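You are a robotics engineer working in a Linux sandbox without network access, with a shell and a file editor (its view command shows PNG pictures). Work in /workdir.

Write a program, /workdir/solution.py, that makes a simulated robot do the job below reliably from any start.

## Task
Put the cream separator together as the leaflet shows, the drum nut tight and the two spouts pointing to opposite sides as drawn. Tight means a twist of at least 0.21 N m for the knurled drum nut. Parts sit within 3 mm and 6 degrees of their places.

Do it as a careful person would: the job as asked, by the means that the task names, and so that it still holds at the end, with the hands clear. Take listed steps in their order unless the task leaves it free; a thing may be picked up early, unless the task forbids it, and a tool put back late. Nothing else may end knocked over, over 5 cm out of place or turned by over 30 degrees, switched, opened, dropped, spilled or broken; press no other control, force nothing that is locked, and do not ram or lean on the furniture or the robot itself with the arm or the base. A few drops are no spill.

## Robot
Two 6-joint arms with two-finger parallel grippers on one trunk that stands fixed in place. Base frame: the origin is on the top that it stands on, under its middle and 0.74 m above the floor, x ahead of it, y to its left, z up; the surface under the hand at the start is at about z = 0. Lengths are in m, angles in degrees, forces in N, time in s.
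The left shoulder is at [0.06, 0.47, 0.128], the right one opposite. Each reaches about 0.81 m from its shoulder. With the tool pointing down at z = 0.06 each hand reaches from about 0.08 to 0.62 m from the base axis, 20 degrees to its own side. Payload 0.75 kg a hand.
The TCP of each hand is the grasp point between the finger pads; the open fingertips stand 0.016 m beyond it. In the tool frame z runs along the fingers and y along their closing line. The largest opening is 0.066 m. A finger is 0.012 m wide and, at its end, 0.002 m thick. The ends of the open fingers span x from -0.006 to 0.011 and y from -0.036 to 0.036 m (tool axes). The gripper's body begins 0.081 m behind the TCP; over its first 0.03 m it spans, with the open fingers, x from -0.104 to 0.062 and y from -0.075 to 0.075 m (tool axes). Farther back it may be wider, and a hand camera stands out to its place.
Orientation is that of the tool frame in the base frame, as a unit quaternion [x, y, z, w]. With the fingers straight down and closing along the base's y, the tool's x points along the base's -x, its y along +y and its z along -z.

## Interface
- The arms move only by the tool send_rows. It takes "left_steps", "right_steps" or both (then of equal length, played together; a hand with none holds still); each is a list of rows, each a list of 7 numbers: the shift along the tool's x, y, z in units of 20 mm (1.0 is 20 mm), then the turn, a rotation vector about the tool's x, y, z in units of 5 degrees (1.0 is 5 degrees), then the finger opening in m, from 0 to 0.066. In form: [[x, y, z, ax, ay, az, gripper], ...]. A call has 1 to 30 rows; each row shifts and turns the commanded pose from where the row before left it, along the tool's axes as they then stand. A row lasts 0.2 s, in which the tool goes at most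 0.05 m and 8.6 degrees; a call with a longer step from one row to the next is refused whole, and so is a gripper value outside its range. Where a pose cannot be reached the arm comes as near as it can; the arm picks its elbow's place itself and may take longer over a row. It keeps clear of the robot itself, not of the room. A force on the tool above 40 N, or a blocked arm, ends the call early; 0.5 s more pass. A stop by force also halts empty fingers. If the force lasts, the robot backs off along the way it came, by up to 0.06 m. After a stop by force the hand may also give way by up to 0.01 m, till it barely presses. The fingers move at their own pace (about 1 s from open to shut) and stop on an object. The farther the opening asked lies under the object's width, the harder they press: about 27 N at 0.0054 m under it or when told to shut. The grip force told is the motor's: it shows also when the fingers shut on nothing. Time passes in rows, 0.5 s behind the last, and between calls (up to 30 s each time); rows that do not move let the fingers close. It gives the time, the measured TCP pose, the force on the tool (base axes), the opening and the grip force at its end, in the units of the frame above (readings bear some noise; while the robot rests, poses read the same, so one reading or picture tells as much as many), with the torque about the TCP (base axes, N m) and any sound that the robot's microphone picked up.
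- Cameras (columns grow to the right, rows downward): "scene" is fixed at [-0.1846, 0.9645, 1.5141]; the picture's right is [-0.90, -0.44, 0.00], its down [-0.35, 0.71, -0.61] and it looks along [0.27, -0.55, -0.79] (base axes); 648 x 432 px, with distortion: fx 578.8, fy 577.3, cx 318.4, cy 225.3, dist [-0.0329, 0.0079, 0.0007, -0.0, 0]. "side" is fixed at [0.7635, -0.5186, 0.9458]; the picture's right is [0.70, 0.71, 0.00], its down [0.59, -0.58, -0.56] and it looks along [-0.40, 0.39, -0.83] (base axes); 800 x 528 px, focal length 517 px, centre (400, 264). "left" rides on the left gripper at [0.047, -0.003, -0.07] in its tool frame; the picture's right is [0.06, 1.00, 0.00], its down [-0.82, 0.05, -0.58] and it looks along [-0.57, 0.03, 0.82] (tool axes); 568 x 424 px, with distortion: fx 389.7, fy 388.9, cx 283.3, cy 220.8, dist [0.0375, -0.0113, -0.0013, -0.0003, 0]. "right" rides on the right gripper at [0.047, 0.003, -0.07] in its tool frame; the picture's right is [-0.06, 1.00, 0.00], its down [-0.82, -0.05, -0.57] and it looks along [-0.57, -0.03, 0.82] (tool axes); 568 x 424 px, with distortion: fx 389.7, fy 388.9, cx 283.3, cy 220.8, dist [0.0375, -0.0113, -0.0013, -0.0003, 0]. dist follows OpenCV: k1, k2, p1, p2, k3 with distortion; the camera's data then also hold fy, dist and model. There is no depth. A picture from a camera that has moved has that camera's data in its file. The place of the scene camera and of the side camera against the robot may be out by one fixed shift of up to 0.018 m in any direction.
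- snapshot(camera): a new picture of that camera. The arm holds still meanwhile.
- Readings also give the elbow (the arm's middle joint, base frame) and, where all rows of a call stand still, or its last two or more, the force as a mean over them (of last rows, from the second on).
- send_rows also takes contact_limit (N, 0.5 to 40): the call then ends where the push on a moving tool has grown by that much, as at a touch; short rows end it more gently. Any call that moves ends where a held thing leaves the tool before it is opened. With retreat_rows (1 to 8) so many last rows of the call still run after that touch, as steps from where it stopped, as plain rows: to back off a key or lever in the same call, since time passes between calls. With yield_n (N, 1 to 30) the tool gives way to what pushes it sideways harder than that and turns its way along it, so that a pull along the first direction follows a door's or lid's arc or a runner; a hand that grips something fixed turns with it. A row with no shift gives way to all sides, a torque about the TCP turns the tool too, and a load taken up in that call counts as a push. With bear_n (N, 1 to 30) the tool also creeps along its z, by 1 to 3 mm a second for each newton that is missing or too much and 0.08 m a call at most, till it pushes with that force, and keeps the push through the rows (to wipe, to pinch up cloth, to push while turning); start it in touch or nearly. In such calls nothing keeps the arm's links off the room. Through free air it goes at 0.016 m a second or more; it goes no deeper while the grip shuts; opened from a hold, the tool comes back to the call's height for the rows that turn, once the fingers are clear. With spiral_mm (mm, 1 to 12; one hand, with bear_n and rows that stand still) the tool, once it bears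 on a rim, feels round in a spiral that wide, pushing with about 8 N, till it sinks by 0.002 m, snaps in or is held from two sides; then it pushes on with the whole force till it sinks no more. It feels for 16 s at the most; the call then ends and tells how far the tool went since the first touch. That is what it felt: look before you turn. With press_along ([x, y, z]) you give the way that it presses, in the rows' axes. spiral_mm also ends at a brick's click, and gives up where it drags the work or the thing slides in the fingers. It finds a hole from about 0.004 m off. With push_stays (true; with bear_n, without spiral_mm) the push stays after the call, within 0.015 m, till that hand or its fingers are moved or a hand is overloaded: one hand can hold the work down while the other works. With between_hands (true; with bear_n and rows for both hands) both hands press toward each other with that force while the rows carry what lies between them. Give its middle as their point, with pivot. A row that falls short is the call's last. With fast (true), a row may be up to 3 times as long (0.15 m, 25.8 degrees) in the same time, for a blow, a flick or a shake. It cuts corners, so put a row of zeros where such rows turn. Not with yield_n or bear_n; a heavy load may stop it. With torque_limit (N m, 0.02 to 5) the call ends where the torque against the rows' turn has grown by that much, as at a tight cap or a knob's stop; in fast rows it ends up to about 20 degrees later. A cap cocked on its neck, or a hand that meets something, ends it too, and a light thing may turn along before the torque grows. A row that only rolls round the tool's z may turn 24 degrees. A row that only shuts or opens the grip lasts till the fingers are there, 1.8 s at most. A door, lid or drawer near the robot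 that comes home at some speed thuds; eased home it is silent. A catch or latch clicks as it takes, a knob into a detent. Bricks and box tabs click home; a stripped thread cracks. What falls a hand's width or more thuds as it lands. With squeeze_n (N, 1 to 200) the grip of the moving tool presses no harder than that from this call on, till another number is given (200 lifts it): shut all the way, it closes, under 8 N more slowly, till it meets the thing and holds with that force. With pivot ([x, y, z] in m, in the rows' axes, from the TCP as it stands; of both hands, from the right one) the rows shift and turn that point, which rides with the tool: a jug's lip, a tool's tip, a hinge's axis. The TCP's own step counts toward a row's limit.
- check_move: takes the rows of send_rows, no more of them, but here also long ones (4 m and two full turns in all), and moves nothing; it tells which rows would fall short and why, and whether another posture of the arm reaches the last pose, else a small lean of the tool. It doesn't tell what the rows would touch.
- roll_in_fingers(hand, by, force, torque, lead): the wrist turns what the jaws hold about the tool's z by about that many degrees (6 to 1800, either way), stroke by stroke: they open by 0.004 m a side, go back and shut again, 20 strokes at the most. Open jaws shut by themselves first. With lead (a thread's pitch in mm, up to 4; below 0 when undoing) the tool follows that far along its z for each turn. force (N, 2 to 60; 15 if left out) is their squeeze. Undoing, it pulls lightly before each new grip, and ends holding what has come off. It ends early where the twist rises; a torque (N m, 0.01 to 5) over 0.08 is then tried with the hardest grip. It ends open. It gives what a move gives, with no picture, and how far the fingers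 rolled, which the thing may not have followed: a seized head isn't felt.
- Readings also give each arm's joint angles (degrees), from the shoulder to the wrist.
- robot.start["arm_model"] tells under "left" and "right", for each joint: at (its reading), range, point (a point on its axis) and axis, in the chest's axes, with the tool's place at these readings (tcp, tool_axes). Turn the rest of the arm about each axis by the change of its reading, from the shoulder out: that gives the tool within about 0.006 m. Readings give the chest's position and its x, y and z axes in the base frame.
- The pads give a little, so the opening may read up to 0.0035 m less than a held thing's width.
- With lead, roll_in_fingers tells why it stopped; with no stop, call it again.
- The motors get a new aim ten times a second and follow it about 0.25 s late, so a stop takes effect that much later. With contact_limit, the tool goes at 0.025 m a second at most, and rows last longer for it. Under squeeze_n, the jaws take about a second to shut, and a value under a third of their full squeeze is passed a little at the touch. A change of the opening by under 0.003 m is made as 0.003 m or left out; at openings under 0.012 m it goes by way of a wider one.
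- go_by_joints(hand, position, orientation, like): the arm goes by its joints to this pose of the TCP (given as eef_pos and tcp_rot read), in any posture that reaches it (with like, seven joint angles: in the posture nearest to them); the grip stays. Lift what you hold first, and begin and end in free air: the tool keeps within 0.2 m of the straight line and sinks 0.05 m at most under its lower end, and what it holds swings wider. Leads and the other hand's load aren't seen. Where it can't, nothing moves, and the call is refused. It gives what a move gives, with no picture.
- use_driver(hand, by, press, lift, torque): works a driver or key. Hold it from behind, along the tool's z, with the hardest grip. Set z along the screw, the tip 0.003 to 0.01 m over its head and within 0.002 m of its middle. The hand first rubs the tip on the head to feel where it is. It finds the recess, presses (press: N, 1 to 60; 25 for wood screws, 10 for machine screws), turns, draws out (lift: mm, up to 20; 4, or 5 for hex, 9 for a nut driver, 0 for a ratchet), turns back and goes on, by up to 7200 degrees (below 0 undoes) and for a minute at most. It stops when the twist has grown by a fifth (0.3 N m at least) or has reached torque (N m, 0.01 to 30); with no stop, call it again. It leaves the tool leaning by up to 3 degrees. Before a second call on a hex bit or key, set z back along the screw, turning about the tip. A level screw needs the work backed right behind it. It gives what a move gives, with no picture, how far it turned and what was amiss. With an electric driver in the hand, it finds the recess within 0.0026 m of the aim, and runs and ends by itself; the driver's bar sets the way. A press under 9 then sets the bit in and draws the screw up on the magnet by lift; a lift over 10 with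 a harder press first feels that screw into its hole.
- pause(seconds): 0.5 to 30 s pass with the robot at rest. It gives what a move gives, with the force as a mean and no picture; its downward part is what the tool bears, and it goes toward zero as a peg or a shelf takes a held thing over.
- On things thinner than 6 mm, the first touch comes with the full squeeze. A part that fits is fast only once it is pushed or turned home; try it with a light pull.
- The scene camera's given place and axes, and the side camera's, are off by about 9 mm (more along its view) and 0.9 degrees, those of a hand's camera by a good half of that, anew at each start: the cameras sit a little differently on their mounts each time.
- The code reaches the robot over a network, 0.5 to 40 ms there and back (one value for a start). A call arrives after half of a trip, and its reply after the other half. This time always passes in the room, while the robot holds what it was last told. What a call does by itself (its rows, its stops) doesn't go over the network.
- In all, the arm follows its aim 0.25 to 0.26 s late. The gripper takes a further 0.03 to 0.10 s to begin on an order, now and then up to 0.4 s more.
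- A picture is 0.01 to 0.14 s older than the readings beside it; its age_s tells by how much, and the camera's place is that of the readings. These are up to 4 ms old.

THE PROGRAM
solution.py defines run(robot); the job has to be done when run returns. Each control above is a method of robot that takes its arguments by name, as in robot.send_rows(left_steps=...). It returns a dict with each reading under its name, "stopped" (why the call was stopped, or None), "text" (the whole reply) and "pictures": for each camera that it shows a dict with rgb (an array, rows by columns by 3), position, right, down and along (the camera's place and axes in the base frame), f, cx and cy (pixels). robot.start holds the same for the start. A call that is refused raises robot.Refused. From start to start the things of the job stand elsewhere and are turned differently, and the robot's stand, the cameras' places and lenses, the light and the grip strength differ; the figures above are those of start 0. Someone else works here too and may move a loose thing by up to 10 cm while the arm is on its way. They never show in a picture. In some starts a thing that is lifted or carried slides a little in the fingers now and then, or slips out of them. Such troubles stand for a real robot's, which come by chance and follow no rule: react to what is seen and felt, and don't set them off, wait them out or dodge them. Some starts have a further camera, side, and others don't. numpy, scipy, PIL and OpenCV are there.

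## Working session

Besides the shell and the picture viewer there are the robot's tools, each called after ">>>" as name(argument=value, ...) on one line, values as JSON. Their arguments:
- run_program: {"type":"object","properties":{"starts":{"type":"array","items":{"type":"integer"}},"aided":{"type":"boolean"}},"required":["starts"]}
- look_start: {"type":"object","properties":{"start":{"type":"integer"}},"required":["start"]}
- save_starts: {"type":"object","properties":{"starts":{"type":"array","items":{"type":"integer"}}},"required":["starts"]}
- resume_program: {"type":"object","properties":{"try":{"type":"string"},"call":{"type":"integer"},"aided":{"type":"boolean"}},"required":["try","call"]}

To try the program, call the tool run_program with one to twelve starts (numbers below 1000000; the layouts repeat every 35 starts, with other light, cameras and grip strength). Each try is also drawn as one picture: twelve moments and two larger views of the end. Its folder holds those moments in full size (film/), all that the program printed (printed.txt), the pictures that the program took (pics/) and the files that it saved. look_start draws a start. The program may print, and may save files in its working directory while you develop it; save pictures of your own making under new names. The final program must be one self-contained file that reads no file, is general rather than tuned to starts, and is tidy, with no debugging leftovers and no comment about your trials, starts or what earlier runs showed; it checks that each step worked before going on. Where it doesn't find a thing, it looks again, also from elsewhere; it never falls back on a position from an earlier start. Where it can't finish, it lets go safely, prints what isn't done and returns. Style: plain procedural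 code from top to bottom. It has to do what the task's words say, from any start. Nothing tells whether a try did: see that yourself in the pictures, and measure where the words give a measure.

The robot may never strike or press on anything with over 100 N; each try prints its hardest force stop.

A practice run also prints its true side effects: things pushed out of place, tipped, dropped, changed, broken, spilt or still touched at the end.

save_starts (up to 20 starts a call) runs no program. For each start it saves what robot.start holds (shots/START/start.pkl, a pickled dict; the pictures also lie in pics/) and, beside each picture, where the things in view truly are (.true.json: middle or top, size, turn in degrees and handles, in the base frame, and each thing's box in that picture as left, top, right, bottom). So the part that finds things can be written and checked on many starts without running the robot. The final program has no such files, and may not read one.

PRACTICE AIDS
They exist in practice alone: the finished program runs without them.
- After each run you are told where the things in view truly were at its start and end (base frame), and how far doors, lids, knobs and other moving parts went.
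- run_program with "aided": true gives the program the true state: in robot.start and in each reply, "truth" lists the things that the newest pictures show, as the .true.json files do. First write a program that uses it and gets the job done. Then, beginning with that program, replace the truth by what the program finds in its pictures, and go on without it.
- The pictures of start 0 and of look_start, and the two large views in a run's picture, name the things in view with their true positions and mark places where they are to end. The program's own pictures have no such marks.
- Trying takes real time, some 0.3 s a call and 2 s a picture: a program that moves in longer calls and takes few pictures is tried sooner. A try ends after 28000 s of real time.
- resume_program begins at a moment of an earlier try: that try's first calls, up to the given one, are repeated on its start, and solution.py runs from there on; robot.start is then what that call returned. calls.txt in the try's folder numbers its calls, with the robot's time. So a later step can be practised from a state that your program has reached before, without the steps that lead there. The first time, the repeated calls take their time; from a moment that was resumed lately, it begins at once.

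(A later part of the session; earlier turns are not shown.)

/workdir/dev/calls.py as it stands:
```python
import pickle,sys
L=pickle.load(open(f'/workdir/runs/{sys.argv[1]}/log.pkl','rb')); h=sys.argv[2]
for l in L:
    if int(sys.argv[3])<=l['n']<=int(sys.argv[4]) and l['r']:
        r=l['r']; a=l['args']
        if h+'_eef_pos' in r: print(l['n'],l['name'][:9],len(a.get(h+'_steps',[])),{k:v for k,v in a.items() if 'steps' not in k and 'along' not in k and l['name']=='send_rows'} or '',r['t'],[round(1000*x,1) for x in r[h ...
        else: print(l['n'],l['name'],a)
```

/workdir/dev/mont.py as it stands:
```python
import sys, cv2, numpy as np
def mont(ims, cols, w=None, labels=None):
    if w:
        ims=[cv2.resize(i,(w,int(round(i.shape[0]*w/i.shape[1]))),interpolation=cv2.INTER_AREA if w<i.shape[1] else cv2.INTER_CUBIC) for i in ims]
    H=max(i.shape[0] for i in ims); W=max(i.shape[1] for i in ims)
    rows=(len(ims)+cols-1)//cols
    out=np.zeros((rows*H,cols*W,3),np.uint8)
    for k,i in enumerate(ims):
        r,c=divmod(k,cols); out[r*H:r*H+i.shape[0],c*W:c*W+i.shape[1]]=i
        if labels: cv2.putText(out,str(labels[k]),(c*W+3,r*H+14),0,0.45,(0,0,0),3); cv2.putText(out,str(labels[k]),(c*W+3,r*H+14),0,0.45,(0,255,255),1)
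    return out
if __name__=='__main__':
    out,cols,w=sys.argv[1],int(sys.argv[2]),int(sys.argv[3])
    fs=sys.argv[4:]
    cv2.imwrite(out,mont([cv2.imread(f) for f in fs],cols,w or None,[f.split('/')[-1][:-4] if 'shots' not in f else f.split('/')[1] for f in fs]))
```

```bash
cd /workdir && python dev/mont.py dev/v/b.png 4 400 $(ls runs/025_start72/ov/00{09,11,13,16,20,22,24,26,28,30,32,34,36,38,40,42,44,46,48,50,52,54,56}.jpg 2>/dev/null | head -16); for s in 73 77; do awk '$1>=498 && $1<=572' runs/025_start$s/notes.txt | grep -v CHECK | sed -E 's/play \[[^]]*\]//' | cut -c1-190 | head -$((s==73?75:28)); done
```

```text
499 875   swing -36 50 None twist 0.01 F [-10.8, -8.7, -3.4] M [0.07, -0.13, -0.14] w 47.5 lag [ 0.09  0.05 -0.31] [ 0.09 -0.03 -0.95]
499 875   NUT 0.35 14 twist 0.4
500 875   view 500 right  hood:1.00[ 0.  -0.1  0.1] missed []
500 875   height 0.35 -> 0.32 [ -0.46  -0.   154.72] lean [0.1  0.08]
501 877 PLAN skim spout standing [ 216. -186.    0.] lean 0 ('right', '', 'tilt', 35, 'place', 35, 'cost', 32.1) cpu 0.39
503 881   view 503 right  skim spout:0.98 tap:0.99 missed []
503 881   yaw skim spout True -176.04 -> -174.45
505 883   view 505 right  float:0.90 skim spout:0.87 missed []
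508 889   settle 2 first [-2.39 -1.58 -2.71] end [-0.02 -0.14 -0.39] [0.06 0.14 0.25]
509 890   fingers (0, 200) width 5.5 force 33.2
511 899 MISHAP the skim spout is not in the fingers
512 900   fingers (16.6,) width 17.0 force 0.0
515 903   view 515 right  base:0.95[-0.1  0.2  0.2] hood:0.94[ 0.1 -0.2 -0.1] nut:1.00[-0. -0.  0.] missed []
515 903 SEAT skim spout 0.83 65 [-0.63 -0.57 65.79] lean [-0.17 -0.13] mate [0. 0.]
515 903   yaw skim spout True 90.39 -> 89.24
515 903 PLAN cream spout standing [ 384. -217.    0.] lean 0 ('right', '', 'tilt', 35, 'place', 75, 'cost', 4.7) cpu 0.07
517 909   view 517 right  cream spout:0.95 chamber:0.95 missed []
517 909   yaw cream spout True 92.33 -> 91.74
519 911   view 519 right  cream spout:0.96 missed []
520 913   settle 0 first [ 0.02 -0.92  0.25] end [ 0.02 -0.92  0.25] [-0.   -0.12 -0.03]
521 914   fingers (0, 200) width 6.5 force 33.0
526 928   held NOT SEEN left
528 932   held NOT SEEN right
530 938   held NOT SEEN left
531 942 MISHAP the cream spout is not seen in the hand
534 946   held NOT SEEN left
536 950   view 536 right   missed []
536 950   held right q 0.45 share 0.23 change [17.08  5.56 -8.79] [-7.01 26.09  2.68] fit-hold [-0.07 -0.11  0.08] lean [12.8  22.94] w 5.3
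538 955   held NOT SEEN right
540 960   held NOT SEEN left
541 965 MISHAP the cream spout is not seen in the hand
544 969   held NOT SEEN left
546 973   held NOT SEEN right
548 978   held NOT SEEN left
549 982 MISHAP the cream spout is not seen in the hand
552 986   held NOT SEEN left
554 990   held NOT SEEN right
556 995   held NOT SEEN left
557 999 MISHAP the cream spout is not seen in the hand
560 1010   held NOT SEEN left
562 1018   held NOT SEEN right
564 1027   held NOT SEEN left
567 1038   fingers (16.6,) width 17.0 force 0.9
568 1040   PUT DOWN cream spout gone [ 420. -150.    0.] lean 0
570 1045   view 570 right  base:0.60[-0.1 -1.6  0.5] holder:0.89 float:0.95 tap:0.88 cream spout:0.95 missed []
570 1045   FALLEN? cream spout 570 0 cpu 2.76
572 1050   view 572 right  base:0.94[ 0.9  2.5 -3.8] float:0.97 chamber:0.97 tap:0.94 cream spout:0.97 missed []
499 868   view 499 left  cream spout:0.99 hood:0.98[ 0.3 -0.4 -0.3] nut:0.83[-2.1  3.   1.6] missed []
499 868   held left q 0.90 share 1.00 change [-0.45  1.11 -0.79] [-0.91  0.07  0.29] fit-hold [ 0.12 -0.09 -0.03] lean [-0.05 -0.79] w 6.8
501 872   view 501 right  holder:0.87 tap:0.88 float:0.84 nut:0.95[-0.2  0.   0.1] missed []
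501 872   held right q 0.83 share 0.18 change [ 0.06  0.43 -0.26] [-0.11 -0.15 -0.11] fit-hold [-0.01 -0.02  0.09] lean [-0.25 -0.97] w 6.8
502 874   settle 1 first [ 0.93  0.33 11.53] end [ 0.01 -1.    0.3 ] [-0.17  0.1  -0.14]
508 888   settle 5 first [-0.05  0.52 -0.94] end [ 0.03  0.02 -0.89] [-0.05  0.27 -0.09]
509 889   state lower 6.6 [-0.59  2.35  5.07] yaw 89.64 lean [-0.01 -0.15] F [2.6, 2.4, 12.3] M [-0.13, 0.34, -0.03] w 2.4
509 889 MISHAP the skim spout is not in the fingers
510 890   fingers (16.6,) width 16.2 force 0.1
513 895   view 513 right  base:0.98[ 0.1 -0.  -0.5] cream spout:0.94 tap:0.99 hood:0.93[ 0.1  0.2 -0.1] nut:0.98[ 0. -0. -0.] missed []
513 895 SEAT skim spout 0.8 65 [ 0.96 -0.47 65.47] lean [-0.06  0.08] mate [0. 0.]
513 895   yaw skim spout True 89.46 -> 87.81
513 895 PLAN cream spout standing [ 403. -261.    0.] lean 0 ('right', '', 'tilt', 14, 'place', 18, 'cost', 1.3) cpu 0.21
515 898   view 515 right  base:0.63[-1.4 -2.4  1.5] cream spout:0.98 tap:0.76 missed []
515 898   yaw cream spout True -74.1 -> -73.94
517 900   view 517 right  cream spout:0.91 missed []
519 905   settle 1 first [-0.51 -0.88 -0.51] end [-0.36 -0.43 -0.37] [ 0.07 -0.11 -0.11]
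520 906   fingers (0, 200) width 6.6 force 33.1
524 915   view 524 left  hood:0.96[-0.1  0.2  0.1] nut:0.97[ 0.9 -1.2 -0.7] skim spout:1.00[ 0.1 -0.2 -0.2] missed []
524 915   held left q 0.90 share 1.00 change [ 0.15  0.44 -0.97] [-0.78  0.12 -0.07] fit-hold [-0.12  0.15  0.11] lean [-0.19 -0.66] w 6.6
526 919   view 526 right  holder:0.94 float:0.85 skim spout:0.25[-2.2  0.7 -1.8] missed ['tap']
526 919   held right q 0.75 share 0.20 change [-0.21 -0.08  0.07] [-0.08 -0.22  0.06] fit-hold [ 0.07  0.06 -0.1 ] lean [-0.36 -1.04] w 6.6
527 921   settle 1 first [ 0.82  2.92 12.53] end [ 0.58 -1.07 -0.85] [-0.15  0.07 -0.09]
529 926   settle 1 first [ 0.51 -0.11  0.03] end [-0.02  0.14  0.45] [-0.06 -0.1  -0.07]
530 927   state lower 8.0 [-0.57  0.18  1.65] yaw -90.57 lean [-0.04  0.05] F [8.6, 7.9, 1.6] M [-0.11, 0.16, 0.01] w 6.6
531 929   state lower 3.1 [-0.27  0.6   0.7 ] yaw -90.51 lean [-0.21 -0.12] F [8.0, 7.9, 3.8] M [-0.08, 0.15, 0.0] w 6.6
532 930   fingers (16.6,) width 16.7 force 0.0
535 933   view 535 right  holder:0.93 float:0.96 hood:0.96[-0.3  0.1  0.2] nut:0.96[-0.1 -0.1 -0. ] skim spout:0.71[ 0.1 -0.   0. ] missed ['tap']
```

```bash
cd /workdir && python dev/mont.py dev/v/a.png 3 500 runs/025_start73/ov/0{505,515,519}.jpg runs/025_start73/vw/0{526,528,530,536,538,540}.png; python dev/calls.py 025_start73 right 506 530 | cut -c1-160
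```

```text
506 send_rows 7  885.0 [252.5, -159.4, 69.7] F [-0.4, -2.6, 1.2] w 24.0 0.0 
507 send_rows 8  887.1 [253.9, -158.3, 71.2] F [1.5, 0.6, 1.8] w 24.0 0.2 
508 send_rows 8  889.2 [254.9, -158.0, 72.0] F [1.1, -1.0, 3.5] w 24.0 0.1 
509 send_rows 1 {'squeeze_n': 200} 890.4 [254.9, -158.3, 71.5] F [1.6, -0.6, 5.1] w 5.5 33.2 
510 send_rows 7  892.3 [253.8, -157.7, 99.7] F [-1.0, -0.4, -5.7] w 5.5 33.0 
511 send_rows 23  898.6 [436.5, -9.4, 262.2] F [-7.6, -10.4, -5.7] w 1.0 33.2 
512 send_rows 1 {'squeeze_n': 200} 899.5 [436.6, -9.1, 262.7] F [-6.8, -9.5, -6.0] w 17.0 0.0 
513 send_rows 7  901.5 [435.3, -9.7, 295.6] F [-8.2, -11.6, -7.9] w 17.0 0.2 
514 send_rows 6  903.2 [352.1, -10.1, 211.2] F [0.2, -1.5, 2.2] w 65.8 0.1 
515 snapshot {'camera': 'right'}
516 send_rows 22  909.0 [403.7, -136.2, 118.9] F [-4.2, -4.2, -1.0] w 65.8 0.0 
517 snapshot {'camera': 'right'}
518 send_rows 6  911.1 [432.6, -227.7, 80.9] F [9.0, 8.7, -0.1] w 24.5 0.1 
519 snapshot {'camera': 'right'}
520 send_rows 7  913.2 [431.7, -228.4, 60.4] F [-1.0, -0.9, 1.3] w 24.5 0.2 
521 send_rows 1 {'squeeze_n': 200} 914.4 [432.2, -228.8, 60.4] F [1.4, 1.6, 4.2] w 6.5 33.0 
522 send_rows 7  916.3 [432.0, -227.7, 89.5] F [-0.6, -2.1, -4.7] w 5.3 33.2 
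523 send_rows 30  923.9 [363.2, 40.8, 255.1] F [8.8, 11.5, 4.7] w 5.3 33.1 
524 send_rows 2  924.9 [363.6, 41.4, 247.9] F [7.8, 11.2, 4.3] w 5.3 33.2 
525 send_rows 0  928.1 [363.1, 41.3, 248.2] F [6.4, 9.6, 3.4] w 5.3 32.2 
526 snapshot {'camera': 'left'}
527 send_rows 0  932.3 [362.5, 41.3, 248.6] F [4.1, 7.8, 1.4] w 5.3 33.0 
528 snapshot {'camera': 'right'}
529 send_rows 0  937.6 [362.1, 41.1, 249.9] F [2.8, 5.5, 1.1] w 5.3 32.6 
530 snapshot {'camera': 'left'}
```

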